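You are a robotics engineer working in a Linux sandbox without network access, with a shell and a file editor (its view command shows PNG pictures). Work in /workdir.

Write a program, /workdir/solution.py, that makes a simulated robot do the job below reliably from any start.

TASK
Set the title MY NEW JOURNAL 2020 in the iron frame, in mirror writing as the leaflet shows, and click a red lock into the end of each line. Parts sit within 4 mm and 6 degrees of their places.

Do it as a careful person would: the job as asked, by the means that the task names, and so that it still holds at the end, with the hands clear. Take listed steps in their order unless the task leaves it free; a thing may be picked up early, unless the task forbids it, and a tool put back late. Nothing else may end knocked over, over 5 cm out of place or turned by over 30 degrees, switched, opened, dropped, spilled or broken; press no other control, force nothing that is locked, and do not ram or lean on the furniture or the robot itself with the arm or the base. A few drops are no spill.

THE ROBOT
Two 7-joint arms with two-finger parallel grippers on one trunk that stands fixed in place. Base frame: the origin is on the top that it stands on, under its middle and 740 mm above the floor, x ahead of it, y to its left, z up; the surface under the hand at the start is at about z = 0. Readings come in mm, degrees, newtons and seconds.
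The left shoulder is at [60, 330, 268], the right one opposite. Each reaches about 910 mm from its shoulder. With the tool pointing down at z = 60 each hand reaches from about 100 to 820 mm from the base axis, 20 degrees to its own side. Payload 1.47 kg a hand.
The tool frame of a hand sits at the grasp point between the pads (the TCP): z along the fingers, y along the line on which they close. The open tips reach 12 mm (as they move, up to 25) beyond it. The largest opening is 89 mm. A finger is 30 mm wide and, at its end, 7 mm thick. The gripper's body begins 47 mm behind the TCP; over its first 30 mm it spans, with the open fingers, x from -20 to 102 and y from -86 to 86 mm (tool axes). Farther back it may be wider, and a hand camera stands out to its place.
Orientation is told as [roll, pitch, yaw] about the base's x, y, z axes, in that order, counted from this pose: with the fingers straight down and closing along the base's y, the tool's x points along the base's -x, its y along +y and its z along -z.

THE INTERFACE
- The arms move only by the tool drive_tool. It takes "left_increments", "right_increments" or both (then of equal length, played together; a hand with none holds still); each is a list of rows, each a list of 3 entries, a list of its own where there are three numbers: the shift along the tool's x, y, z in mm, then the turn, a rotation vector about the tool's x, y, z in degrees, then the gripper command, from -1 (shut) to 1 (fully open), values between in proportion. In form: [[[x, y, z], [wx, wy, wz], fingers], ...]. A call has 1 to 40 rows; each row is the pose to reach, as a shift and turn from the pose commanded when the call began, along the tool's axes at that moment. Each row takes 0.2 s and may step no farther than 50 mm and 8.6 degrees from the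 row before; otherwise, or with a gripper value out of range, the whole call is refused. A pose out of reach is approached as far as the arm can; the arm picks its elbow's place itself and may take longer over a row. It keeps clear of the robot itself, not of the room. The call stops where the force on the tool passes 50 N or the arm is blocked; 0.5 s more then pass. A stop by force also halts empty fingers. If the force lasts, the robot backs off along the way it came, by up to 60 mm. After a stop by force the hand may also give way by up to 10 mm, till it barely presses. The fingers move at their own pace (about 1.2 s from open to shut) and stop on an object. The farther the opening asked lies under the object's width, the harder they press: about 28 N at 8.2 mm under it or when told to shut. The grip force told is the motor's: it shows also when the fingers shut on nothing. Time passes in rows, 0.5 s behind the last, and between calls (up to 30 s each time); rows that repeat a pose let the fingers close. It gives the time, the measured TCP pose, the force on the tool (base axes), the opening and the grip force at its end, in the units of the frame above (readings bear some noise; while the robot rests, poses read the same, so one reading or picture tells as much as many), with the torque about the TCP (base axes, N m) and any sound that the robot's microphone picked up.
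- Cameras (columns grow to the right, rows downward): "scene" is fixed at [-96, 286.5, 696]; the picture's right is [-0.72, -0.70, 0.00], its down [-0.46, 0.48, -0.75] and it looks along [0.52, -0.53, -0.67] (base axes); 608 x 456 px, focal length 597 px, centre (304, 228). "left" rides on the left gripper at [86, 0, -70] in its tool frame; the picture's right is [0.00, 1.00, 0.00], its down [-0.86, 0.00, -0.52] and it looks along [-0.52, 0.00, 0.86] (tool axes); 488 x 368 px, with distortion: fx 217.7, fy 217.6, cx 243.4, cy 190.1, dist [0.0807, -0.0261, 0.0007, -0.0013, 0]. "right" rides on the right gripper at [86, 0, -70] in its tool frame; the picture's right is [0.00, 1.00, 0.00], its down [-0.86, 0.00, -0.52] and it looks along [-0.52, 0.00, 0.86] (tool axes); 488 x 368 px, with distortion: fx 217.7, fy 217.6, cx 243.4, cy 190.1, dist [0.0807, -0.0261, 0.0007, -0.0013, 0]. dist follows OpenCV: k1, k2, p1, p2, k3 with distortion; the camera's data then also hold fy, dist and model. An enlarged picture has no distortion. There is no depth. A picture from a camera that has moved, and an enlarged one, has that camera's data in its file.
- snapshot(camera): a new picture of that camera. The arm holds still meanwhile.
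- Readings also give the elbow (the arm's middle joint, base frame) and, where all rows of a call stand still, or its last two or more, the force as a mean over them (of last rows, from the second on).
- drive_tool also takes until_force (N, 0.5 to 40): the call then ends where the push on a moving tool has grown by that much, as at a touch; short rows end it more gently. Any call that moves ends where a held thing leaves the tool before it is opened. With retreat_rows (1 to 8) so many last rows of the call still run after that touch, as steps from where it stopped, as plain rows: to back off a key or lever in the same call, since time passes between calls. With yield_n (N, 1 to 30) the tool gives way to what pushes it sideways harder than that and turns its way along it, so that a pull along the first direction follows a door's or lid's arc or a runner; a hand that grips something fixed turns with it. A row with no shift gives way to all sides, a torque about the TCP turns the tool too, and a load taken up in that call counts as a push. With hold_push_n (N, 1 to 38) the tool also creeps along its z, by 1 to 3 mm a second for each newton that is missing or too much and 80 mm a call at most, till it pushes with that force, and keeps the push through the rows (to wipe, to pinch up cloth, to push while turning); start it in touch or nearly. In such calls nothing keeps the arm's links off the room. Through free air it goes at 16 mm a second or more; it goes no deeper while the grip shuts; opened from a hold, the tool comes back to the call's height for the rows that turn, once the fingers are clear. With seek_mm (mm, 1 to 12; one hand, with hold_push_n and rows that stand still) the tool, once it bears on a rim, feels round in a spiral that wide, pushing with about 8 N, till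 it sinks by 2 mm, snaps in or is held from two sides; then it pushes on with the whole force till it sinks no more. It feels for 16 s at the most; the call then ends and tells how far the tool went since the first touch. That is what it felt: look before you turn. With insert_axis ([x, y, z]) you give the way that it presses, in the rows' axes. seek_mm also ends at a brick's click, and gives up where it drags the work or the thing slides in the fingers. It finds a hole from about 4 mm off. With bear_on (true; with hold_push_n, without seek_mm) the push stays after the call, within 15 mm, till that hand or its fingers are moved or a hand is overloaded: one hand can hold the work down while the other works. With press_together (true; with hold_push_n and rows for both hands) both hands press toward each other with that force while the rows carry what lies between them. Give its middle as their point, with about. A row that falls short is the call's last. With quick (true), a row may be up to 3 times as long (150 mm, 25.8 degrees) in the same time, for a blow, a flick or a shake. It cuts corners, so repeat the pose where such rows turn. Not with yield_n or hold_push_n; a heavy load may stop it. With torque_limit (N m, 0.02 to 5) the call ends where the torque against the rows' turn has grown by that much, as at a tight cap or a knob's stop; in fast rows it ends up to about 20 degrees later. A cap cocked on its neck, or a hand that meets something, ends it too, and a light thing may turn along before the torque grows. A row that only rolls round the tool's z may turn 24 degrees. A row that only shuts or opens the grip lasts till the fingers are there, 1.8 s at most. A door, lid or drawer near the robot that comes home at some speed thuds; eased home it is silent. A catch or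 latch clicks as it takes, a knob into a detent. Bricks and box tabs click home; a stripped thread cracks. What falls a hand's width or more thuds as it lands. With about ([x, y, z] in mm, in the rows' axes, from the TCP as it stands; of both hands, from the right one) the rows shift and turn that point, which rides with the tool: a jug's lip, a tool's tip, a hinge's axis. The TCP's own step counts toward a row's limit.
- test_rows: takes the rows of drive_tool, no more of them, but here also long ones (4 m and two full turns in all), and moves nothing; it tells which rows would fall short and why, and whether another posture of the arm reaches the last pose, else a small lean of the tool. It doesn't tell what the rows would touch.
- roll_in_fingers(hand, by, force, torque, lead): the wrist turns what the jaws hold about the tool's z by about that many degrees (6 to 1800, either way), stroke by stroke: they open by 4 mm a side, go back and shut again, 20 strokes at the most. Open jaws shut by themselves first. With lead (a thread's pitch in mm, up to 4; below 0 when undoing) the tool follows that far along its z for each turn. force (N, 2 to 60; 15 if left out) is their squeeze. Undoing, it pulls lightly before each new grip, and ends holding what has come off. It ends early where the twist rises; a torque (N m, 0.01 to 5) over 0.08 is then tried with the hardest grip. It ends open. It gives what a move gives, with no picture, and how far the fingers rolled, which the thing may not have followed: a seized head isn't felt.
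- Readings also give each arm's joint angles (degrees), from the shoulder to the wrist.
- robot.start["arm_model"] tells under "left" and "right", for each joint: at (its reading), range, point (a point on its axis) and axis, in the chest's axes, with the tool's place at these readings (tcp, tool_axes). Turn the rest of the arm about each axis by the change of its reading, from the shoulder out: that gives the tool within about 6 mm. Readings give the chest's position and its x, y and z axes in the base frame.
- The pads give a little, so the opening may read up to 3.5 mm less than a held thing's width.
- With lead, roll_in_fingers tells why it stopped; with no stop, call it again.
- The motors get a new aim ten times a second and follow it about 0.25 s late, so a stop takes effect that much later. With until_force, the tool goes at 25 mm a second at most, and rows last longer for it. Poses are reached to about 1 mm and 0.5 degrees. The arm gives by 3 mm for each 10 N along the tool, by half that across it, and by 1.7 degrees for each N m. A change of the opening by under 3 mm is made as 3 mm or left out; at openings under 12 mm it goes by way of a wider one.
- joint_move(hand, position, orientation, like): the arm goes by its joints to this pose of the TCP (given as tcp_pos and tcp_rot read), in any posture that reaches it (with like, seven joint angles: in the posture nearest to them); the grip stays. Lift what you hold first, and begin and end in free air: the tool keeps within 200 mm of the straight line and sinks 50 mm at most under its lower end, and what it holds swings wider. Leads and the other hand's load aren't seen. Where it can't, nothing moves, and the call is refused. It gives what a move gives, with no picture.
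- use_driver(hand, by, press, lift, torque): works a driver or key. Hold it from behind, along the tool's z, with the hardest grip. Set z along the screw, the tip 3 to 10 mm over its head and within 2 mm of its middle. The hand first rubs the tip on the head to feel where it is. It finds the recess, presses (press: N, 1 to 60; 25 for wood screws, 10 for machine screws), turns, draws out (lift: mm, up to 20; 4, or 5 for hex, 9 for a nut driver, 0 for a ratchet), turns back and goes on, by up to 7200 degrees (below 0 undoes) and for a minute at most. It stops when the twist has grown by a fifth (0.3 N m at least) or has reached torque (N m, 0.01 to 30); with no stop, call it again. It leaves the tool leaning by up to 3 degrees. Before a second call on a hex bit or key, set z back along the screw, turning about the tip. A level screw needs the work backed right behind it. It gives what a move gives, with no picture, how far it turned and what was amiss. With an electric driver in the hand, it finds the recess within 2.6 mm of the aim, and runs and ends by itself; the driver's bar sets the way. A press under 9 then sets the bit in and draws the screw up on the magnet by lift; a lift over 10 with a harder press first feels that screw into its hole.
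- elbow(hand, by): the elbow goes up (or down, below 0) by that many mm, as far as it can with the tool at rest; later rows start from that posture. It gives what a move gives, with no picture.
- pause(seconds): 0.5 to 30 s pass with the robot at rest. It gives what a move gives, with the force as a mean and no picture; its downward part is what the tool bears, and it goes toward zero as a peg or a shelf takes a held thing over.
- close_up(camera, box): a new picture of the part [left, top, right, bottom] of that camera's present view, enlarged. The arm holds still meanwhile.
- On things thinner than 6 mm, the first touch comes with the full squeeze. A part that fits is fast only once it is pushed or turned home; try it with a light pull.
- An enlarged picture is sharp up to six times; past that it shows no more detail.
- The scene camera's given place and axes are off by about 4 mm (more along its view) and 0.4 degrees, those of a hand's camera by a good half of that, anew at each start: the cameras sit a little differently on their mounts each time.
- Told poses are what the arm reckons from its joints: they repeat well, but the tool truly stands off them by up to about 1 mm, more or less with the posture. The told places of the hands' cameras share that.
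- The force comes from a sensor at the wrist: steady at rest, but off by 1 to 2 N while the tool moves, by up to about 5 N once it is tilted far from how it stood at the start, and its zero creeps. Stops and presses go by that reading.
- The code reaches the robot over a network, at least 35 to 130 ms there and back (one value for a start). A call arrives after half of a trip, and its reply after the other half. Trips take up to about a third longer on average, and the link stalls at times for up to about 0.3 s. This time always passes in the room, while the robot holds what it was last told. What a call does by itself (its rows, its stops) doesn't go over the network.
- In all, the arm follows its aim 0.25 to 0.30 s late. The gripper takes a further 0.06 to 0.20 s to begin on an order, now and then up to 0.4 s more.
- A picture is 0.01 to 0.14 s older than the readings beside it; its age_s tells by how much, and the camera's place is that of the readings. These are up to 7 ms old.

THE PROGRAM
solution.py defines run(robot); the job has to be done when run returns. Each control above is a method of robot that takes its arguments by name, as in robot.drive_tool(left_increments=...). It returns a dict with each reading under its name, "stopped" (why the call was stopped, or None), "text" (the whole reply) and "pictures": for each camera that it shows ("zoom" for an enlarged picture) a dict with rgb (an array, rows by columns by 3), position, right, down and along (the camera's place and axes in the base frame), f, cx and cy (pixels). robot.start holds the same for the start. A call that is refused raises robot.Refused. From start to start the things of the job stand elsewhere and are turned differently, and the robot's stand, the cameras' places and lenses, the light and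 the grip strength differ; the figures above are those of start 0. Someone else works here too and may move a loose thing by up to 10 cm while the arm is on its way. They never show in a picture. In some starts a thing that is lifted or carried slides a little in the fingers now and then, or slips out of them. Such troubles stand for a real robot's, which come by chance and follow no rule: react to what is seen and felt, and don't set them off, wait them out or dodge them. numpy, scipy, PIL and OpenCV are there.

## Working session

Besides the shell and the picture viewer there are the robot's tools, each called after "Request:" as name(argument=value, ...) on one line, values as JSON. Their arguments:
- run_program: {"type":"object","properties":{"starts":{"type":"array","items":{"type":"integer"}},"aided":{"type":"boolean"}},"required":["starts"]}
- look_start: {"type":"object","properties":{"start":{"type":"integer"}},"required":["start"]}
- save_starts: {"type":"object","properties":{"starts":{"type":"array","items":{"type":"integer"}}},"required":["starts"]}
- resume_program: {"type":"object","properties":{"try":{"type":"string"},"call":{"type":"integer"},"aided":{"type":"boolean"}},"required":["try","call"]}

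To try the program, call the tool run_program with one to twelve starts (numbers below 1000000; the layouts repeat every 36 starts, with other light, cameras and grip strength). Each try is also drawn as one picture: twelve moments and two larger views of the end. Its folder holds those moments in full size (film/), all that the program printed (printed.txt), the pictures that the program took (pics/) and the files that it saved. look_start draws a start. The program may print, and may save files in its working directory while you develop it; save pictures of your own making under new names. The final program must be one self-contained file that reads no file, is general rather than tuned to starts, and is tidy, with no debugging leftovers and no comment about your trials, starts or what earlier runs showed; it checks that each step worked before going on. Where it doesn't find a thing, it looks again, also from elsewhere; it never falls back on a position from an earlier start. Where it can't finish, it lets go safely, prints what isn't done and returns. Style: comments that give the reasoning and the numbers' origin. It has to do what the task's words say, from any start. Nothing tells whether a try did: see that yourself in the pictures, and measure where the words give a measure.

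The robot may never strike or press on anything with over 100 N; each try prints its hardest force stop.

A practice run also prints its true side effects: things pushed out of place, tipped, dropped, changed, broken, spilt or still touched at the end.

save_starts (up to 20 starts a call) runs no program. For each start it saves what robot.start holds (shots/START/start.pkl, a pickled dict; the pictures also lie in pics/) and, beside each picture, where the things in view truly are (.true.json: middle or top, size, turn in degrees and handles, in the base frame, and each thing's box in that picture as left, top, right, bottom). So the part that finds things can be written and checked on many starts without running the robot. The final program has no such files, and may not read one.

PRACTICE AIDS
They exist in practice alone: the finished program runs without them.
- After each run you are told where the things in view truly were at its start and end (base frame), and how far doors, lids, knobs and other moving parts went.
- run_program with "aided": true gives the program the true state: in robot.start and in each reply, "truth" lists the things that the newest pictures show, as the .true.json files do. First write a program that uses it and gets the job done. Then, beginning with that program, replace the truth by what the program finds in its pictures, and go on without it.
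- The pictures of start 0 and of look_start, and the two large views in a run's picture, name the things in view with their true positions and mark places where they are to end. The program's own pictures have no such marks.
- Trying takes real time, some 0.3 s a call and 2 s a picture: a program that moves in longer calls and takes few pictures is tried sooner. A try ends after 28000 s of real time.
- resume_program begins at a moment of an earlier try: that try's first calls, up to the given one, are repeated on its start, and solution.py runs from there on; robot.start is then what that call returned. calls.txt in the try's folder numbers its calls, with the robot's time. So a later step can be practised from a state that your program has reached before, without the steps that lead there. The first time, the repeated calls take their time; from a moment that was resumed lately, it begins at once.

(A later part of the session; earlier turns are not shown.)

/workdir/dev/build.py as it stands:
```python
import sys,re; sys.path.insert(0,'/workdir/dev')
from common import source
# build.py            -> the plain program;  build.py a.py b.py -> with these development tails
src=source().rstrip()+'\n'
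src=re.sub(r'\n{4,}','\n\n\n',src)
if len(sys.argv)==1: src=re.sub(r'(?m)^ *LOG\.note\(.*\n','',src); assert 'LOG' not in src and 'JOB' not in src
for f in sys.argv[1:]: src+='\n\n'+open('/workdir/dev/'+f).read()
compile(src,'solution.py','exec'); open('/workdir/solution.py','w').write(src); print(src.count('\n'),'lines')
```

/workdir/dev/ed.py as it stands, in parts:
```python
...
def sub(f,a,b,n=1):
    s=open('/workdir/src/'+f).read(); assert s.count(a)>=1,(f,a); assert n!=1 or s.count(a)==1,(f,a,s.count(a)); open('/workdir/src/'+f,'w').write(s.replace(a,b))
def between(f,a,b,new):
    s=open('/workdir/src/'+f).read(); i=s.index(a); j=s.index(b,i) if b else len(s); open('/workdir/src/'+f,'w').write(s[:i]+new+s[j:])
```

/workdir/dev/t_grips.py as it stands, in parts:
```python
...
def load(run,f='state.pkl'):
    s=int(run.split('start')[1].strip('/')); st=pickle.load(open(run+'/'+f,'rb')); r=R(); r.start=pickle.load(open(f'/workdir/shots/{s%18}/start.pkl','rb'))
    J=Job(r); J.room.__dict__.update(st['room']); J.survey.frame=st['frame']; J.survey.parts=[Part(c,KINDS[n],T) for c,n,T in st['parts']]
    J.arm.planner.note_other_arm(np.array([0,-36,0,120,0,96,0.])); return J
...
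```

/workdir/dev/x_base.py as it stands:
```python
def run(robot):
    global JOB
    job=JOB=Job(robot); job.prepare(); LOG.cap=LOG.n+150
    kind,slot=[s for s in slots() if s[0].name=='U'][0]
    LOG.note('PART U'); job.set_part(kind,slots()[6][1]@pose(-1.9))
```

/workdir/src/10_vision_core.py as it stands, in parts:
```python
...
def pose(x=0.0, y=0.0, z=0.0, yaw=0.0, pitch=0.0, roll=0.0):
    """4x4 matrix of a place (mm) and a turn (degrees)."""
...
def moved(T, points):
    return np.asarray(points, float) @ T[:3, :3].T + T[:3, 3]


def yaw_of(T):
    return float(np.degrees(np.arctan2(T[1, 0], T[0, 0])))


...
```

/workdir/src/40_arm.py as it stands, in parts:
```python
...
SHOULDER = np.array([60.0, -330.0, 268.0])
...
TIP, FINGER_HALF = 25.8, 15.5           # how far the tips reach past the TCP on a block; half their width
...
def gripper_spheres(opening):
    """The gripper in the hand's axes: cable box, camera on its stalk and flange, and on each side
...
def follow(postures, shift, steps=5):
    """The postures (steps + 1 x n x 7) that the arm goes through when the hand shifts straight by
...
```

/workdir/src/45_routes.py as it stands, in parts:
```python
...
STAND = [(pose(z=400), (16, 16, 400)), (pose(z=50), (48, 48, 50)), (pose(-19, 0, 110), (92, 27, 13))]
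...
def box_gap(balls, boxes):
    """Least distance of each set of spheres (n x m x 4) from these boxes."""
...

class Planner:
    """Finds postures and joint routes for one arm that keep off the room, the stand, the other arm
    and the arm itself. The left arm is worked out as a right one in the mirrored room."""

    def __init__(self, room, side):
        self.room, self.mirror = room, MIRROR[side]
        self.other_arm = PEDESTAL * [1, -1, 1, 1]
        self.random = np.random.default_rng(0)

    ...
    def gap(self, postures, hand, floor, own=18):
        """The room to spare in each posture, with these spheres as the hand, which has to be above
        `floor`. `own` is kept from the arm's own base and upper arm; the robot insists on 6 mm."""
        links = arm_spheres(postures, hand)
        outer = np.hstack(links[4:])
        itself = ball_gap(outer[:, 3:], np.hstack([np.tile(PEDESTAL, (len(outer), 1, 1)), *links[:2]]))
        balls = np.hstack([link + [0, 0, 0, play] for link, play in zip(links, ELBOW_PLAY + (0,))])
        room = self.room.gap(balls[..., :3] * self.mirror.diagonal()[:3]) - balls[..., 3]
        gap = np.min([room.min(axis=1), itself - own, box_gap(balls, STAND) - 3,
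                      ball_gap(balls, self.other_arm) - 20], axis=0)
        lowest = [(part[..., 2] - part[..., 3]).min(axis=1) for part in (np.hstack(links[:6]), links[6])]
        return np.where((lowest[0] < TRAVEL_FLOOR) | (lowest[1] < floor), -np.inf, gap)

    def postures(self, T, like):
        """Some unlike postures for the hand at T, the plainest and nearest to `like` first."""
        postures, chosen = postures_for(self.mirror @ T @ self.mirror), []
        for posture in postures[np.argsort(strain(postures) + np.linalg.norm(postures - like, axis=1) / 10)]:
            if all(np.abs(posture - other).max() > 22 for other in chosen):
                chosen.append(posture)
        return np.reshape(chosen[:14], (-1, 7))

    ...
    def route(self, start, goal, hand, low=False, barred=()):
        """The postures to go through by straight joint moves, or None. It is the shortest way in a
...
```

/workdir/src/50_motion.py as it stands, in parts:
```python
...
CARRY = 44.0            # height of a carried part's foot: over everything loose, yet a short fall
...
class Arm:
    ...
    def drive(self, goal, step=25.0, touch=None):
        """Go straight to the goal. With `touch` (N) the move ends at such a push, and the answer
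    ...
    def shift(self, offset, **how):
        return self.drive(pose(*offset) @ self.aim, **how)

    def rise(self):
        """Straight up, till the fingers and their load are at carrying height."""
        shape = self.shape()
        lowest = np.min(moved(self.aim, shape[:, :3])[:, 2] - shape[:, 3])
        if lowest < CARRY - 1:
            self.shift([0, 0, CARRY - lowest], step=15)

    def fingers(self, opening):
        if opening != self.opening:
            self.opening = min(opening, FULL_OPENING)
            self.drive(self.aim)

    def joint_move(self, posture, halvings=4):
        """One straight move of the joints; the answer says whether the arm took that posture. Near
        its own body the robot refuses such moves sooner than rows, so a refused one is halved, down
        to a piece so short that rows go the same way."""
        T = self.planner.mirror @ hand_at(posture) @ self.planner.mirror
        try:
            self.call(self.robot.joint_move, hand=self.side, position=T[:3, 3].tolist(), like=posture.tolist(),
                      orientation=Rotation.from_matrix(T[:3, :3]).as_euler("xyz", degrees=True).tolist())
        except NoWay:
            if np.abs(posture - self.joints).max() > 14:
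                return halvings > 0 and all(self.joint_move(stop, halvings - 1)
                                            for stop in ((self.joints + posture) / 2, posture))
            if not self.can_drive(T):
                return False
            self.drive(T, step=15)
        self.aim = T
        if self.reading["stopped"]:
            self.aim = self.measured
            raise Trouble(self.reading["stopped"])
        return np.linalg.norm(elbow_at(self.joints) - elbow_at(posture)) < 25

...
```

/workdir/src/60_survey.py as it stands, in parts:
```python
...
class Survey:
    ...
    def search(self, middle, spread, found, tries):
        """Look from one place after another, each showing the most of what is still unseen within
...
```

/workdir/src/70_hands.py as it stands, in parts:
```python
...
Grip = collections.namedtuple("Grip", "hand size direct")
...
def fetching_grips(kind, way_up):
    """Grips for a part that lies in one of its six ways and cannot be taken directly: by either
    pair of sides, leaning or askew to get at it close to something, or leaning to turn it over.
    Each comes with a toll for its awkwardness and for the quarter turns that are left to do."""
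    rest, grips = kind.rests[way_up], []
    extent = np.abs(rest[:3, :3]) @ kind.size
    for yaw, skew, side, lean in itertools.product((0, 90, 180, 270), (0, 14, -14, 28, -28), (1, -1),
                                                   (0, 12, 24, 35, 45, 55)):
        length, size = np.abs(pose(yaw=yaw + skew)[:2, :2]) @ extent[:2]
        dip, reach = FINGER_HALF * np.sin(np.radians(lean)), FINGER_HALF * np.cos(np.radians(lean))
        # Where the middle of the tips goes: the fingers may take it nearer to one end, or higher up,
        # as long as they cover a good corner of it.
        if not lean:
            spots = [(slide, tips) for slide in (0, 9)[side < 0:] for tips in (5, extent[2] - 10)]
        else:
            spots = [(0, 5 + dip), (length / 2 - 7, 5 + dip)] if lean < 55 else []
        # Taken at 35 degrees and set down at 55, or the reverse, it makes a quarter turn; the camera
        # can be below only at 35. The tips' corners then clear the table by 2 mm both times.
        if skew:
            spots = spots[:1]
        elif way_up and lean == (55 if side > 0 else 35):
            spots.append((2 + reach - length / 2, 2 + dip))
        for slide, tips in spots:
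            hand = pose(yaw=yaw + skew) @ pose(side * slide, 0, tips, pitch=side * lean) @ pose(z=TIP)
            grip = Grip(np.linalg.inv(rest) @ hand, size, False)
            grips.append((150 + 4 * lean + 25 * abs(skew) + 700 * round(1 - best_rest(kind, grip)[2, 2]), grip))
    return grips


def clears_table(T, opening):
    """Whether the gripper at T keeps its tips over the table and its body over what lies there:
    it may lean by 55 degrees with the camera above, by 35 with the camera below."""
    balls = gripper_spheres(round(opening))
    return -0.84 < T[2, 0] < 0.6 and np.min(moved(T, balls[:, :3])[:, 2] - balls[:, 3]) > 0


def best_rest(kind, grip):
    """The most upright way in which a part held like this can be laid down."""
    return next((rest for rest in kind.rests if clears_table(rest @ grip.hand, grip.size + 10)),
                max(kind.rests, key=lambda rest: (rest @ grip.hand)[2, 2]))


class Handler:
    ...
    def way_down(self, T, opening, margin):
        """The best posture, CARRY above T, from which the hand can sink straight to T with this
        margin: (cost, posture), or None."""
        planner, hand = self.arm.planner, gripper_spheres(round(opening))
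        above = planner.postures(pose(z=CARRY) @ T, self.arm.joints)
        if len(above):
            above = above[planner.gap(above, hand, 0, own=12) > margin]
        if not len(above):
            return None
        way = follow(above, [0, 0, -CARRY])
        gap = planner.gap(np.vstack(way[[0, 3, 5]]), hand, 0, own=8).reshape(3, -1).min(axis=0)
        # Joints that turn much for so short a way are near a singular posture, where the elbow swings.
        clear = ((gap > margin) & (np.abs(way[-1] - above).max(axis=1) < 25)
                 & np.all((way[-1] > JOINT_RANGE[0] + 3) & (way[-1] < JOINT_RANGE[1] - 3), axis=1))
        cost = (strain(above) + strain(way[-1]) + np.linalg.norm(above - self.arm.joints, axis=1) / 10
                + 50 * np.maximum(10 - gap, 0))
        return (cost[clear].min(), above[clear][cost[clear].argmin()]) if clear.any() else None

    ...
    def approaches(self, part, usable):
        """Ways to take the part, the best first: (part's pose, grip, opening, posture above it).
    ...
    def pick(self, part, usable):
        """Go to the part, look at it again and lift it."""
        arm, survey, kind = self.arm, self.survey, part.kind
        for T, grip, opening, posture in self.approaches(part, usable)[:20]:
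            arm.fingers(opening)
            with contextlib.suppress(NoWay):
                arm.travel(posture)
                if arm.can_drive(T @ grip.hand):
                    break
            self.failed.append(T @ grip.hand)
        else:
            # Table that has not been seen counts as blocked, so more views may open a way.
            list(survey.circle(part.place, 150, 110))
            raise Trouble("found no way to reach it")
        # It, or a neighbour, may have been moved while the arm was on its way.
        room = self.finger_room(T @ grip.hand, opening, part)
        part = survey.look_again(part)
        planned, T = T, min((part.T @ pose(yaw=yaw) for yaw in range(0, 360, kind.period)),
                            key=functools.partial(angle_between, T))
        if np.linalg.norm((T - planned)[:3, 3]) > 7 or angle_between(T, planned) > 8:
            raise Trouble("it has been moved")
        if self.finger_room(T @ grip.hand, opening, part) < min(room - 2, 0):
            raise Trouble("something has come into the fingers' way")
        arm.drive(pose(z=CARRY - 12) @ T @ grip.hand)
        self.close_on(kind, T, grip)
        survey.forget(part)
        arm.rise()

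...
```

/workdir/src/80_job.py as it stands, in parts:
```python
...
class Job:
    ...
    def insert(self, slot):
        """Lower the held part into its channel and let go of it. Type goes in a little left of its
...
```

Request:
run_program(starts=[26])

```text
start 26: the program ran to its end; ended at 96 s after 119 calls; force stops 0; side effects: none; picture: runs/030_start26/film.png
truly, at the start (base frame, mm): iron type frame middle [354.0, -369.0, 9.0], turned -85.0 degrees; letter m block middle [202.0, -243.0, 12.0], turned 35.0 degrees; letter y block middle [417.0, -650.0, 12.0], turned 68.0 degrees; star block middle [123.0, -605.0, 12.0], turned -128.0 degrees; letter n block middle [365.0, -80.0, 12.0], turned 87.0 degrees; letter e block middle [255.0, -198.0, 12.0], turned 67.0 degrees; letter w block middle [341.0, -227.0, 12.0], turned 165.0 degrees; letter j block middle [148.0, -262.0, 12.0], turned -117.0 degrees; letter o block middle [239.0, -112.0, 12.0], turned -73.0 degrees; letter u block middle [112.0, -398.0, 12.0], turned -23.0 degrees; letter r block middle [103.0, -94.0, 12.0], turned -80.0 degrees; letter n block middle [576.0, -104.0, 12.0], turned -156.0 degrees; letter a block middle [91.0, -510.0, 12.0], turned -28.0 degrees; letter l block middle [285.0, -550.0, 12.0], turned -101.0 degrees; figure two block middle [475.0, -370.0, 12.0], turned -51.0 degrees; figure nought block middle [321.0, -663.0, 12.0], turned 157.0 degrees
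truly, at the end (base frame, mm): iron type frame middle [354.0, -369.0, 9.0], turned -85.0 degrees; letter m block middle [202.0, -243.0, 12.0], turned 35.0 degrees; letter y block middle [417.0, -650.0, 12.0], turned 68.0 degrees; star block middle [123.0, -605.0, 12.0], turned -128.0 degrees; letter n block middle [365.0, -80.0, 12.0], turned 87.0 degrees; letter e block middle [255.0, -198.0, 12.0], turned 67.0 degrees; letter w block middle [341.0, -227.0, 12.0], turned 165.0 degrees; letter j block middle [148.0, -262.0, 12.0], turned -117.0 degrees; letter o block middle [239.0, -112.0, 12.0], turned -73.0 degrees; letter u block middle [112.0, -398.0, 12.0], turned -23.0 degrees; letter r block middle [103.0, -94.0, 12.0], turned -80.0 degrees; letter n block middle [576.0, -104.0, 12.0], turned -156.0 degrees; letter a block middle [91.0, -510.0, 12.0], turned -28.0 degrees; letter l block middle [285.0, -550.0, 12.0], turned -101.0 degrees; figure two block middle [475.0, -370.0, 12.0], turned -51.0 degrees; figure two block middle [462.0, -88.0, 12.0], turned -122.0 degrees
calls 67 real 102 s cpu 18
```

```bash
cd /workdir && sed -n '/PART U/,$p' runs/030_start26/log.txt | sed -e 's/right hand would fall short: //; s/the arm would meet the robot.s body/BODY/g; s/no clear posture reaches the last pose from here/NCP/g' | cut -c1-230
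```

```text
   # PART U
60 drive t78 [473.6,16.6,309.8] [-0.1,0.0,-140.1] F[0.0,-0.1,-0.1] w39.2 by[-0.0,0.0,-0.0] q[40,12,0,88,0,80,0]
   # stage [  50.  -34.  -90.  140.  -29.   92. -160.]
61 joint t81 [327.1,-494.6,198.1] [-21.7,14.0,-70.7] F[-0.5,-0.1,0.2] w39.2 q[47,-21,-67,128,-21,88,-121] dq[-1,1,1,0,1,0,-1]
62 joint t83 [192.1,-489.6,108.1] [0.3,45.0,-31.9] F[-0.6,-0.3,0.5] w39.2 q[50,-34,-90,140,-29,92,-160] dq[0,-1,0,0,-1,1,1]
   # -52 15 45 20 0 39 | row 3 (row 3: BODY; short by 49.0 mm and 0.0 degrees; NCP)
   # -52 15 45 20 0 0 | row 3 (row 3: BODY; short by 49.0 mm and 0.0 degrees; NCP)
   # -52 15 45 20 0 89 | row 3 (row 3: BODY; short by 49.0 mm and 0.0 degrees; NCP)
   # -52 15 35 0 0 39 | row 3 (row 3: BODY; short by 58.0 mm and 0.0 degrees; NCP)
   # -52 15 35 29 0 39 | row 3 (row 3: BODY; short by 61.0 mm and 0.0 degrees; NCP)
   # -52 60 35 0 0 39 | row 3 (row 3: BODY; short by 54.0 mm and 0.0 degrees; NCP)
   # -52 60 35 29 0 39 | row 3 (row 3: BODY; short by 61.0 mm and 0.0 degrees; NCP)
   # -52 15 45 0 0 39 | row 3 (row 3: BODY; short by 42.0 mm and 0.0 degrees; NCP)
   # -52 15 45 29 0 39 | row 3 (row 3: BODY; short by 53.0 mm and 0.0 degrees; NCP)
   # -52 60 45 0 0 39 | row 3 (row 3: BODY; short by 47.0 mm and 0.0 degrees; NCP)
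   # -52 60 45 29 0 39 | row 3 (row 3: BODY; short by 60.0 mm and 0.0 degrees; NCP)
   # -52 15 55 0 0 39 | row 3 (row 3: BODY; short by 39.0 mm and 0.0 degrees; NCP)
   # -52 15 55 29 0 39 | row 3 (row 3: BODY; short by 51.0 mm and 0.0 degrees; NCP)
   # -52 60 55 0 0 39 | row 3 (row 3: BODY; short by 46.0 mm and 0.0 degrees; NCP)
   # -52 60 55 29 0 39 | row 3 (row 3: BODY; short by 57.0 mm and 0.0 degrees; NCP)
   # -52 15 65 0 0 39 | row 3 (row 3: BODY; short by 37.0 mm and 0.0 degrees; NCP)
   # -52 15 65 29 0 39 | row 3 (row 3: BODY; short by 49.0 mm and 0.0 degrees; NCP)
   # -52 60 65 0 0 39 | row 3 (row 3: BODY; short by 43.0 mm and 0.0 degrees; NCP)
   # -52 60 65 29 0 39 | row 3 (row 3: BODY; short by 55.0 mm and 0.0 degrees; NCP)
   # -52 15 75 0 0 39 | row 3 (row 3: BODY; short by 34.0 mm and 0.0 degrees; NCP)
   # -52 15 75 29 0 39 | row 3 (row 3: BODY; short by 46.0 mm and 0.0 degrees; NCP)
   # -52 60 75 0 0 39 | row 3 (row 3: BODY; short by 41.0 mm and 0.0 degrees; NCP)
   # -52 60 75 29 0 39 | row 3 (row 3: BODY; short by 53.0 mm and 0.0 degrees; NCP)
   # -52 15 45 -30 0 39 | row 3 (row 3: BODY; short by 45.0 mm and 0.0 degrees; NCP)
   # -52 15 45 60 0 39 | row 3 (row 3: BODY; short by 64.0 mm and 0.0 degrees; NCP)
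   # -52 20 45 0 45 39 | row 3 (row 3: BODY; short by 58.0 mm and 0.0 degrees; NCP)
   # -52 20 45 0 90 39 | row 1, 2, 3 (row 1: joint 2, 7 at its end (1 is at the shoulder); short by 8.0 mm and 18.0 degrees; NCP)
   # -52 20 45 0 -45 39 | row 3 (row 3: BODY; short by 54.0 mm and 0.0 degrees; NCP)
   # -52 20 45 0 -90 39 | row 3 (row 3: BODY; short by 55.0 mm and 0.0 degrees; NCP)
63 drive t86 [192.1,-489.6,108.0] [0.0,45.0,-32.1] F[-0.6,-0.4,0.5] w0.0 by[-0.0,0.0,-0.0] q[50,-36,-90,140,-29,93,-159]
   # -52 15 45 0 0 0 | row 3 (row 3: BODY; short by 41.0 mm and 0.0 degrees; NCP)
   # -52 15 45 29 0 0 | row 3 (row 3: BODY; short by 43.0 mm and 0.0 degrees; NCP)
   # -52 15 60 0 0 0 | row 3 (row 3: BODY; short by 38.0 mm and 0.0 degrees; NCP)
   # -52 15 60 29 0 0 | row 3 (row 3: BODY; short by 41.0 mm and 0.0 degrees; NCP)
64 drive t88 [192.1,-489.6,108.0] [0.0,45.0,-32.1] F[-0.8,-0.4,0.6] w38.8 by[-0.0,0.0,-0.0] q[50,-36,-90,140,-29,93,-159]
   # stage [ 13. -19. -57. 149. -19.  79.   5.]
65 joint t92 [189.7,-487.9,111.3] [0.0,-34.8,148.0] F[-0.6,-0.2,0.3] w38.8 q[13,-19,-57,149,-19,79,5] dq[-3,1,3,0,1,-1,-1]
   # -52 15 35 20 180 39 | row 3 (row 3: BODY; short by 51.0 mm and 0.0 degrees; NCP)
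   # -52 15 35 20 180 0 | row 3 (row 3: BODY; short by 51.0 mm and 0.0 degrees; NCP)
   # -52 15 35 20 180 89 | row 3 (row 3: BODY; short by 51.0 mm and 0.0 degrees; NCP)
   # -52 15 20 0 180 39 | row 3 (row 3: BODY; short by 47.0 mm and 0.0 degrees; NCP)
   # -52 15 20 29 180 39 | row 3 (row 3: BODY; short by 60.0 mm and 0.0 degrees; NCP)
   # -52 60 20 0 180 39 | row 3 (row 3: BODY; short by 52.0 mm and 0.0 degrees; NCP)
   # -52 60 20 29 180 39 | row 3 (row 3: BODY; short by 64.0 mm and 0.0 degrees; NCP)
   # -52 15 28 0 180 39 | row 3 (row 3: BODY; short by 45.0 mm and 0.0 degrees; NCP)
   # -52 15 28 29 180 39 | row 3 (row 3: BODY; short by 57.0 mm and 0.0 degrees; NCP)
   # -52 60 28 0 180 39 | row 3 (row 3: BODY; short by 51.0 mm and 0.0 degrees; NCP)
   # -52 60 28 29 180 39 | row 3 (row 3: BODY; short by 62.0 mm and 0.0 degrees; NCP)
   # -52 15 35 0 180 39 | row 3 (row 3: BODY; short by 44.0 mm and 0.0 degrees; NCP)
   # -52 15 35 29 180 39 | row 3 (row 3: BODY; short by 56.0 mm and 0.0 degrees; NCP)
   # -52 60 35 0 180 39 | row 3 (row 3: BODY; short by 50.0 mm and 0.0 degrees; NCP)
   # -52 60 35 29 180 39 | row 3 (row 3: BODY; short by 61.0 mm and 0.0 degrees; NCP)
   # -52 15 35 -30 180 39 | row 3 (row 3: BODY; short by 48.0 mm and 0.0 degrees; NCP)
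   # -52 15 35 60 180 39 | row 3 (row 3: BODY; short by 65.0 mm and 0.0 degrees; NCP)
66 drive t95 [189.7,-487.8,111.3] [-0.1,-34.8,148.1] F[-0.5,-0.2,0.4] w0.0 by[0.0,0.0,-0.0] q[11,-18,-54,150,-18,78,4]
   # -52 15 35 0 180 0 | row 3 (row 3: BODY; short by 44.0 mm and 0.0 degrees; NCP)
   # -52 15 35 29 180 0 | row 3 (row 3: BODY; short by 45.0 mm and 0.0 degrees; NCP)
67 drive t96 [189.7,-487.8,111.3] [-0.1,-34.8,148.1] F[-0.5,-0.1,0.3] w38.8 by[0.0,0.0,-0.0] q[11,-18,-54,150,-18,78,4]
```

```bash
cd /workdir && cat > dev/t_guard.py <<'E'
import sys,re; sys.path.insert(0,'/workdir/dev')
from t_grips import *
out=pickle.load(open('runs/030_start26/oracle.pkl','rb'))
def tip_pose(r,az,z,lean,off=0,roll=0):
    x,y=SHOULDER[:2]+r*np.array([np.cos(np.radians(az)),np.sin(np.radians(az))])
    return pose(x,y,z,az+off)@pose(pitch=lean)@pose(yaw=roll)@pose(z=TIP)
for k,(az,z,lean,off,roll,op,t) in enumerate(out):
    if 'row 1' in t or (op!=39 and off==20): continue
    r=40+float(re.search(r'short by ([\d.]+)',t)[1]); T=tip_pose(r,az,z,lean,off,roll); b=gripper_spheres(op); p=moved(T,b[:,:3])
    res=[]
    for z0 in (50,60,70):
        d=np.linalg.norm(np.c_[p[:,:2]-SHOULDER[:2],np.minimum(p[:,2]-z0,0)],axis=1)-b[:,3]; res.append(d.min())
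    print(z,lean,off,roll,op,'r',r,np.round(res),b[d.argmin()])
E
python3 dev/t_guard.py; grep -n "KINDS\b" src/20_parts.py | head; sed -n 1,45p src/20_parts.py | cut -c1-150
```

```text
15 45 20 0 39 r 89.0 [77. 77. 77.] [-92.   6.  82.  21.]
15 35 0 0 39 r 98.0 [64. 64. 64.] [-92.  -6.  82.  21.]
15 35 29 0 39 r 101.0 [65. 65. 65.] [-92.   6.  82.  21.]
60 35 0 0 39 r 94.0 [60. 60. 60.] [-92.  -6.  82.  21.]
60 35 29 0 39 r 101.0 [65. 65. 65.] [-92.   6.  82.  21.]
15 45 0 0 39 r 82.0 [72. 72. 72.] [-92.  -6.  82.  21.]
15 45 29 0 39 r 93.0 [78. 79. 79.] [-92.   6.  82.  21.]
60 45 0 0 39 r 87.0 [77. 77. 77.] [-92.  -6.  82.  21.]
60 45 29 0 39 r 100.0 [81. 81. 81.] [-12.  23. -22.   4.]
15 55 0 0 39 r 79.0 [78. 81. 85.] [-12. -23. -22.   4.]
15 55 29 0 39 r 91.0 [78. 81. 85.] [-12.  23. -22.   4.]
60 55 0 0 39 r 86.0 [81. 81. 81.] [-12. -23. -22.   4.]
60 55 29 0 39 r 97.0 [80. 80. 80.] [-12.  23. -22.   4.]
15 65 0 0 39 r 77.0 [78. 81. 85.] [-12. -23. -22.   4.]
15 65 29 0 39 r 89.0 [78. 81. 85.] [-12.  23. -22.   4.]
60 65 0 0 39 r 83.0 [80. 80. 80.] [-12. -23. -22.   4.]
60 65 29 0 39 r 95.0 [80. 80. 80.] [-12.  23. -22.   4.]
15 75 0 0 39 r 74.0 [77. 80. 85.] [-12.  23. -22.   4.]
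15 75 29 0 39 r 86.0 [77. 80. 84.] [-12.  23. -22.   4.]
60 75 0 0 39 r 81.0 [81. 81. 81.] [-12.  23. -22.   4.]
60 75 29 0 39 r 93.0 [81. 81. 81.] [-12.  23. -22.   4.]
15 45 -30 0 39 r 85.0 [70. 71. 71.] [-92.  -6.  82.  21.]
15 45 60 0 39 r 104.0 [80. 82. 84.] [-92.   6.  82.  21.]
20 45 0 45 39 r 98.0 [80. 81. 84.] [-12.  23. -22.   4.]
20 45 0 -45 39 r 94.0 [76. 78. 80.] [-12. -23. -22.   4.]
20 45 0 -90 39 r 95.0 [78. 80. 82.] [  0. -26. -10.   8.]
15 45 0 0 0 r 81.0 [71. 71. 71.] [-92.  -6.  82.  21.]
15 45 29 0 0 r 83.0 [69. 69. 69.] [-92.   6.  82.  21.]
15 60 0 0 0 r 78.0 [74. 78. 82.] [-12.   4. -22.   4.]
15 60 29 0 0 r 81.0 [76. 79. 84.] [-12.   4. -22.   4.]
15 35 20 180 39 r 91.0 [78. 81. 86.] [ 12. -23. -22.   4.]
15 20 0 180 39 r 87.0 [72. 72. 72.] [40.  0. 98. 20.]
15 20 29 180 39 r 100.0 [81. 84. 84.] [40.  0. 98. 20.]
60 20 0 180 39 r 92.0 [77. 77. 77.] [40.  0. 98. 20.]
60 20 29 180 39 r 104.0 [81. 81. 81.] [ 12. -23. -22.   4.]
15 28 0 180 39 r 85.0 [79. 83. 88.] [ 12. -23. -22.   4.]
15 28 29 180 39 r 97.0 [79. 83. 87.] [  9. -26. -10.   8.]
60 28 0 180 39 r 91.0 [81. 81. 81.] [ 12. -23. -22.   4.]
60 28 29 180 39 r 102.0 [80. 80. 80.] [ 12. -23. -22.   4.]
15 35 0 180 39 r 84.0 [79. 83. 87.] [ 12.  23. -22.   4.]
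15 35 29 180 39 r 96.0 [79. 83. 87.] [ 12. -23. -22.   4.]
60 35 0 180 39 r 90.0 [81. 81. 81.] [ 12. -23. -22.   4.]
60 35 29 180 39 r 101.0 [80. 80. 80.] [ 12. -23. -22.   4.]
15 35 -30 180 39 r 88.0 [71. 75. 80.] [ 12.  23. -22.   4.]
15 35 60 180 39 r 105.0 [78. 81. 84.] [  9. -26. -10.   8.]
15 35 0 180 0 r 84.0 [76. 80. 84.] [ 12.   4. -22.   4.]
15 35 29 180 0 r 85.0 [76. 80. 84.] [  9.  -7. -10.   8.]
128:KINDS = {name: Kind(name) for name in FACES}
136:    keys = [(kind, yaw) for kind in KINDS.values() for yaw in range(0, kind.period, 6)]
206:    top, relief = KINDS["M"].body, KINDS["M"].height - KINDS["M"].body
# ---------------------------------------------------------------- the parts

# Width of each block (mm) and the outline of its raised face as seen from above, that is in
# mirror writing, in tenths of a mm about the block's middle; "/" begins another loop. Measured
# in enlarged pictures. "#" is the red lock with its three ribs; 1 and 9 are spare type.
FACES = {
    "M": (22.6, "-102,102 -45,102 0,-43 45,102 102,102 102,-102 64,-102 64,57 15,-102 -15,-102 "
                "-64,57 -64,-102 -102,-102"),
    "Y": (20.8, "-92,102 -47,102 0,17 47,102 92,102 21,-18 21,-102 -21,-102 -21,-18"),
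    "*": (21.2, "0,95 15,36 67,67 36,15 95,0 36,-15 67,-67 15,-36 0,-95 -15,-36 -67,-67 -36,-15 "
                "-95,0 -36,15 -67,67 -15,36"),
    "N": (19.6, "-86,102 -47,102 -47,-44 35,102 86,102 86,-102 47,-102 47,44 -35,-102 -86,-102"),
    "E": (18.8, "-76,102 82,102 82,-102 -82,-102 -82,-68 39,-68 39,-18 -67,-18 -67,18 39,18 39,68 "
                "-76,68"),
    "W": (29.7, "-137,102 -93,102 -59,-50 -22,102 22,102 59,-50 93,102 137,102 86,-102 35,-102 0,45 "
                "-35,-102 -86,-102"),
    "J": (15.8, "-67,102 15,102 15,68 -24,68 -24,-42 -16,-63 2,-69 19,-61 26,-38 67,-44 57,-76 "
                "35,-96 0,-102 -36,-95 -59,-74 -67,-40"),
    "O": (22.0, "0,103 45,95 77,71 95,35 99,0 95,-35 77,-71 45,-95 0,-103 -45,-95 -77,-71 -95,-35 "
                "-99,0 -95,35 -77,71 -45,95 / 0,70 34,59 52,32 56,0 52,-32 34,-59 0,-70 -34,-59 "
                "-52,-32 -56,0 -52,32 -34,59"),
    "U": (19.6, "-87,102 -44,102 -44,-28 -32,-59 0,-68 32,-59 44,-28 44,102 87,102 87,-28 75,-69 "
                "46,-94 0,-102 -46,-94 -75,-69 -87,-28"),
    "R": (20.9, "93,102 -15,102 -57,94 -80,71 -86,40 -74,6 -43,-17 -93,-102 -45,-102 -3,-25 50,-25 "
                "50,-102 93,-102 / 50,68 -14,68 -35,60 -42,40 -35,18 -14,9 50,9"),
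    "A": (21.8, "-25,102 25,102 97,-102 54,-102 36,-50 -36,-50 -54,-102 -97,-102 / 0,66 26,-17 -26,-17"),
    "L": (17.5, "76,102 33,102 33,-68 -76,-68 -76,-102 76,-102"),
    "2": (22.1, "-72,99 -94,62 -86,30 -52,0 50,-61 -59,-61 -77,-51 -90,-23 -99,-23 -94,-115 95,-115 "
                "95,-74 31,-27 -1,5 -17,35 -20,77 -10,97 5,107 32,104 42,86 27,76 28,50 49,36 77,36 "
                "98,55 97,82 64,108 25,116 -36,113"),
    "0": (26.6, "0,116 45,112 85,92 113,54 122,0 113,-54 85,-92 45,-112 0,-116 -45,-112 -85,-92 "
                "-113,-54 -122,0 -113,54 -85,92 -45,112 / 0,108 26,98 35,70 35,-70 26,-98 0,-108 "
                "-26,-98 -35,-70 -35,70 -26,98"),
    "1": (17.8, "-47,116 -11,116 77,104 77,96 35,96 35,-101 77,-105 77,-116 -77,-116 -77,-105 -47,-101"),
    "9": (25.0, "-86,92 -109,55 -114,3 -102,-51 -78,-84 -50,-103 0,-116 64,-110 100,-90 108,-65 "
                "87,-37 52,-36 33,-53 33,-72 48,-85 32,-106 5,-105 -15,-86 -26,-37 -24,-16 15,-30 "
                "54,-30 90,-17 113,14 112,60 96,88 67,107 32,116 -32,116 -57,109 / 3,105 25,98 32,80 "
                "31,1 12,-16 -15,-7 -25,15 -25,84 -16,97"),
    "#": (16.0, "-60,68 60,68 60,52 -60,52 / -60,8 60,8 60,-8 -60,-8 / -60,-52 60,-52 60,-68 -60,-68"),
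}
LOCK = "#"
SURE = 0.45             # wrong readings of a face stay under 0.4
DEPTH = 26.0            # of every part, across the line
```

```bash
cd /workdir && python3 dev/build.py && diff dev/solution_026.py solution.py; cat dev/ed.py; cat dev/t_all.py
```

```text
1905 lines
1020,1021c1020,1023
<     def joint_move(self, posture):
<         """One straight move of the joints; the answer says whether the arm took that posture."""
---
>     def joint_move(self, posture, halvings=4):
>         """One straight move of the joints; the answer says whether the arm took that posture. Near
>         its own body the robot refuses such moves sooner than rows, so a refused one is halved, down
>         to a piece so short that rows go the same way."""
1027c1029,1034
<             return False
---
>             if np.abs(posture - self.joints).max() > 14:
>                 return halvings > 0 and all(self.joint_move(stop, halvings - 1)
>                                             for stop in ((self.joints + posture) / 2, posture))
>             if not self.can_drive(T):
>                 return False
>             self.drive(T, step=15)
1540a1548
>             self.failed.append(T @ grip.hand)
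import re
def sub(f,a,b,n=1):
    s=open('/workdir/src/'+f).read(); assert s.count(a)>=1,(f,a); assert n!=1 or s.count(a)==1,(f,a,s.count(a)); open('/workdir/src/'+f,'w').write(s.replace(a,b))
def between(f,a,b,new):
    s=open('/workdir/src/'+f).read(); i=s.index(a); j=s.index(b,i) if b else len(s); open('/workdir/src/'+f,'w').write(s[:i]+new+s[j:])
import sys,glob; sys.path.insert(0,'/workdir/dev')
from t_grips import *
seen={}
for d in sorted(glob.glob('runs/0*_start*'),reverse=True):
    s=int(d.split('start')[1])%36
    if s not in seen and os.path.exists(d+'/state.pkl') and int(d[5:8])>=15: seen[s]=d
for s in sorted(seen)[int(sys.argv[1])::2]:
    run=seen[s]
    J=load(run); H=J.handler; S=J.survey; out=[]; t0=time.time()
    for kind,slot in slots():
        def usable(grip): return H.way_down(S.frame@slot@grip.hand,DEPTH+6,5) is not None
        home=H.way_down(S.frame@slot@direct_grips(kind)[0].hand,32,5) or H.way_down(S.frame@slot@direct_grips(kind)[1].hand,32,5)
        if not home: out.append(kind.name+':NOHOME'); continue
        J.arm.reading['right_joint angles']=home[1]
        c=[p for p in S.parts if p.sure and p.kind is kind]
        if not c: out.append(kind.name+':missing'); continue
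        p=min(c,key=lambda p:np.linalg.norm(p.place-S.frame[:2,3])); t=time.time()
        W=H.approaches(p,usable)
        for i,(T,g,op,q) in enumerate(W[:12]):
            r=J.arm.planner.route(home[1],q,gripper_spheres(round(op)))
            if r: break
        else: out.append(kind.name+':NONE%s %d'%(p.place,len(W))); r=None
        if r and (i or not g.direct or len(r)>2 or strain(q)>40):
            out.append('%s:%s #%d s%.0f r%d'%(kind.name,'D' if g.direct else 'F%.0f'%np.degrees(np.arccos(g.hand[2,2])),i,strain(q),len(r)))
        S.parts.remove(p); S.placed.append((kind,slot))
    print(run[5:],'wall',J.room.wall,'%.0fs'%(time.time()-t0),' | '.join(out),flush=True)
```

```bash
cd /workdir && nproc; (timeout 280 python3 dev/t_all.py 0 > v/all0_before.txt 2>&1 &  timeout 280 python3 dev/t_all.py 1 > v/all1_before.txt 2>&1 & sleep 3)
python3 - <<'E'
import sys; sys.path.insert(0,'dev')
from ed import *
between('50_motion.py','    def joint_move(self, posture, halvings','        T = self.planner.mirror','''    def joint_move(self, posture):
        """One straight move of the joints; the answer says whether the arm took that posture."""
''')
between('50_motion.py','            if np.abs(posture - self.joints).max() > 14:','        self.aim = T\n','            return False\n')
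sub('50_motion.py','''        """Straight up, till the fingers and their load are at carrying height."""''','''        """Up, till the fingers and their load are at carrying height."""''')
sub('50_motion.py','self.shift([0, 0, CARRY - lowest], step=15)','self.drive(raised(self.aim, CARRY - lowest), step=15)')
sub('45_routes.py','''class Planner:''','''def berth_gap(fingers):
    """The room that each set of finger spheres has outside the berth which the robot gives the arm's
    own base. By test_rows, that is 81 mm round its axis from z = 60 up, and rounded off below."""
    out = np.minimum(fingers[..., :3] - (*SHOULDER[:2], 58), (np.inf, np.inf, 0))
    return (np.linalg.norm(out, axis=-1) - fingers[..., 3]).min(axis=-1) - 83


def raised(T, height):
    """The pose this much above T. Beside the arm's base a leaning hand also backs out on its way
    up, since the berth widens there."""
    near = np.linalg.norm(T[:2, 3] - SHOULDER[:2]) < 150
    return pose(*0.6 * near * height * T[:2, 2], height) @ T


class Planner:''')
sub('45_routes.py','''        gap = np.min([room.min(axis=1), itself - own, box_gap(balls, STAND) - 3,
''','''        fingers = links[6][:, (hand[:, 2] < 20) & (hand[:, 3] > 0)]
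        gap = np.min([room.min(axis=1), itself - own, berth_gap(fingers), box_gap(balls, STAND) - 3,
''')
sub('70_hands.py','''        above = planner.postures(pose(z=CARRY) @ T, self.arm.joints)''','''        above = planner.postures(raised(T, CARRY), self.arm.joints)''')
sub('70_hands.py','follow(above, [0, 0, -CARRY])','follow(above, (T - raised(T, CARRY))[:3, 3])')
sub('70_hands.py','arm.drive(pose(z=CARRY - 12) @ T @ grip.hand)','arm.drive(raised(T @ grip.hand, CARRY - 12))')
between('70_hands.py','        # Where the middle of the tips goes','def clears_table','''        # Where the middle of the tips goes, and the toll for that: the fingers may take it nearer to
        # one end, or higher up, as long as they cover a good corner of it.
        if not lean:
            spots = [(slide, tips, 0) for slide in (0, 9)[side < 0:] for tips in (5, extent[2] - 10)]
        else:
            spots = [(0, 5 + dip, 0), (length / 2 - 7, 5 + dip, 0)] if lean < 55 else []
        # Taken at 35 degrees and set down at 55, or the reverse, it makes a quarter turn; the camera
        # can be below only at 35. The tips' corners then clear the table by 2 mm both times.
        if skew:
            spots = spots[:1]
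        elif way_up and lean == (55 if side > 0 else 35):
            spots.append((2 + reach - length / 2, 2 + dip, 0))
        # Right beside the arm's base only its outer top corner is in reach.
        if lean >= 35:
            spots += [(length / 2 - 7, 2 + dip, 450), (length / 2 - 3, 2 + dip, 600)]
        for slide, tips, toll in spots:
            hand = pose(yaw=yaw + skew) @ pose(side * slide, 0, tips, pitch=side * lean) @ pose(z=TIP)
            grip = Grip(np.linalg.inv(rest) @ hand, size, False)
            toll += 150 + 4 * lean + 25 * abs(skew) + 700 * round(1 - best_rest(kind, grip)[2, 2])
            grips.append((toll, grip))
    return grips


''')
E
cat > dev/t_base2.py <<'E'
import sys; sys.path.insert(0,'/workdir/dev')
from t_grips import *
J=load('runs/028_start26'); H=J.handler; S=J.survey; P=J.arm.planner
J.arm.reading['right_joint angles']=np.array([0,-14,0,157,0,36,-55.])
U=[p for p in S.parts if p.kind.name=='U' and p.sure][0]; print(U.place,yaw_of(U.T))
t=time.time(); W=H.approaches(U,lambda g:True); print(time.time()-t,len(W))
for T,g,op,q in W[:8]:
    hand=T@g.hand; tip=g.hand@pose(z=-TIP); sp=gripper_spheres(round(op)); r=P.route(J.arm.joints,q,sp)
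    b=np.c_[moved(hand,sp[:,:3]),sp[:,3]][sp[:,2]<20]
    print('lean %.0f cam %.2f yaw %.0f op %.0f tip'%(np.degrees(np.arccos(hand[2,2])),hand[2,0],yaw_of(g.hand),op),np.round(tip[:3,3],1).tolist(),q,'gap %.1f berth %.1f'%(P.gap(q,sp,0,12)[0],berth_gap(b[None])[0]),r and len(r))
E
python3 dev/t_base2.py
```

```text
2
[ 113. -397.] -22.688415491811874
8.315700769424438 35
lean 35 cam 0.57 yaw 152 op 45 tip [0.0, 0.0, 13.9] [-52. -23.   2. 168.   0.  71.  -1.] gap 8.9 berth 1.1 1
lean 35 cam 0.57 yaw 152 op 45 tip [6.8, -3.6, 10.9] [-52. -21.   2. 166.   0.  69.  -1.] gap 16.4 berth 9.1 1
lean 35 cam 0.57 yaw 166 op 43 tip [9.4, -2.3, 10.9] [-45. -21.   4. 166.  -2.  69.  -4.] gap 12.5 berth 5.0 1
lean 45 cam -0.71 yaw -28 op 45 tip [0.0, 0.0, 16.0] [-118.  -24.   71.  159.   17.   78.  161.] gap 0.6 berth 1.6 1
lean 35 cam 0.57 yaw 166 op 43 tip [5.5, -1.4, 10.9] [-40. -22.  -2. 167.  -4.  70.  -3.] gap 8.5 berth 1.4 1
lean 35 cam 0.57 yaw 152 op 39 tip [0.0, 0.0, 13.9] [-52. -23.   2. 168.   0.  71.  -1.] gap 8.2 berth 0.3 1
lean 35 cam 0.57 yaw 166 op 37 tip [9.4, -2.3, 10.9] [-45. -21.   4. 166.  -2.  69.  -4.] gap 12.4 berth 5.0 1
lean 35 cam -0.57 yaw -14 op 43 tip [9.4, -2.3, 10.9] [-84. -29.  47. 166.  15.  71. 160.] gap 12.5 berth 5.0 1
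```

```bash
cd /workdir && python3 dev/build.py x_base.py log_tail.py; cat v/all0_before.txt v/all1_before.txt | cut -c1-200
```

```text
1986 lines
022_start36 wall -527.5 20s W:F12 #0 s12 r1 | O:D #0 s43 r1 | U:F24 #0 s2 r1 | N:F35 #0 s6 r1 | 2:F35 #0 s8 r1 | #:F24 #0 s46 r2
```

Request:
run_program(starts=[26])

```text
start 26: the program ran to its end; ended at 157 s after 110 calls; force stops 0; side effects: none; picture: runs/031_start26/film.png
truly, at the start (base frame, mm): iron type frame middle [354.0, -369.0, 9.0], turned -85.0 degrees; letter m block middle [202.0, -243.0, 12.0], turned 35.0 degrees; letter y block middle [417.0, -650.0, 12.0], turned 68.0 degrees; star block middle [123.0, -605.0, 12.0], turned -128.0 degrees; letter n block middle [365.0, -80.0, 12.0], turned 87.0 degrees; letter e block middle [255.0, -198.0, 12.0], turned 67.0 degrees; letter w block middle [341.0, -227.0, 12.0], turned 165.0 degrees; letter j block middle [148.0, -262.0, 12.0], turned -117.0 degrees; letter o block middle [239.0, -112.0, 12.0], turned -73.0 degrees; letter u block middle [112.0, -398.0, 12.0], turned -23.0 degrees; letter r block middle [103.0, -94.0, 12.0], turned -80.0 degrees; letter n block middle [576.0, -104.0, 12.0], turned -156.0 degrees; letter a block middle [91.0, -510.0, 12.0], turned -28.0 degrees; letter l block middle [285.0, -550.0, 12.0], turned -101.0 degrees; figure two block middle [475.0, -370.0, 12.0], turned -51.0 degrees; figure nought block middle [321.0, -663.0, 12.0], turned 157.0 degrees
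truly, at the end (base frame, mm): iron type frame middle [354.0, -369.0, 9.0], turned -85.0 degrees; letter m block middle [202.0, -243.0, 12.0], turned 35.0 degrees; letter y block middle [417.0, -650.0, 12.0], turned 68.0 degrees; letter n block middle [365.0, -80.0, 12.0], turned 87.0 degrees; letter e block middle [255.0, -198.0, 12.0], turned 67.0 degrees; letter w block middle [341.0, -227.0, 12.0], turned 165.0 degrees; letter j block middle [148.0, -262.0, 12.0], turned -117.0 degrees; letter o block middle [239.0, -112.0, 12.0], turned -73.0 degrees; letter u block middle [361.0, -436.0, 20.0], turned -85.0 degrees; letter r block middle [103.0, -94.0, 12.0], turned -80.0 degrees; letter n block middle [576.0, -104.0, 12.0], turned -156.0 degrees; letter l block middle [285.0, -550.0, 12.0], turned -101.0 degrees; figure two block middle [475.0, -370.0, 12.0], turned -51.0 degrees; figure nought block middle [321.0, -663.0, 12.0], turned 157.0 degrees; figure two block middle [462.0, -88.0, 12.0], turned -122.0 degrees; figure nought block middle [432.0, -505.0, 12.0], turned -115.0 degrees
Setback with U at 96 s: the fingers closed to 0 mm, not on it.
Setback with U at 127 s: it has been moved.
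calls 110 real 158 s cpu 32
```

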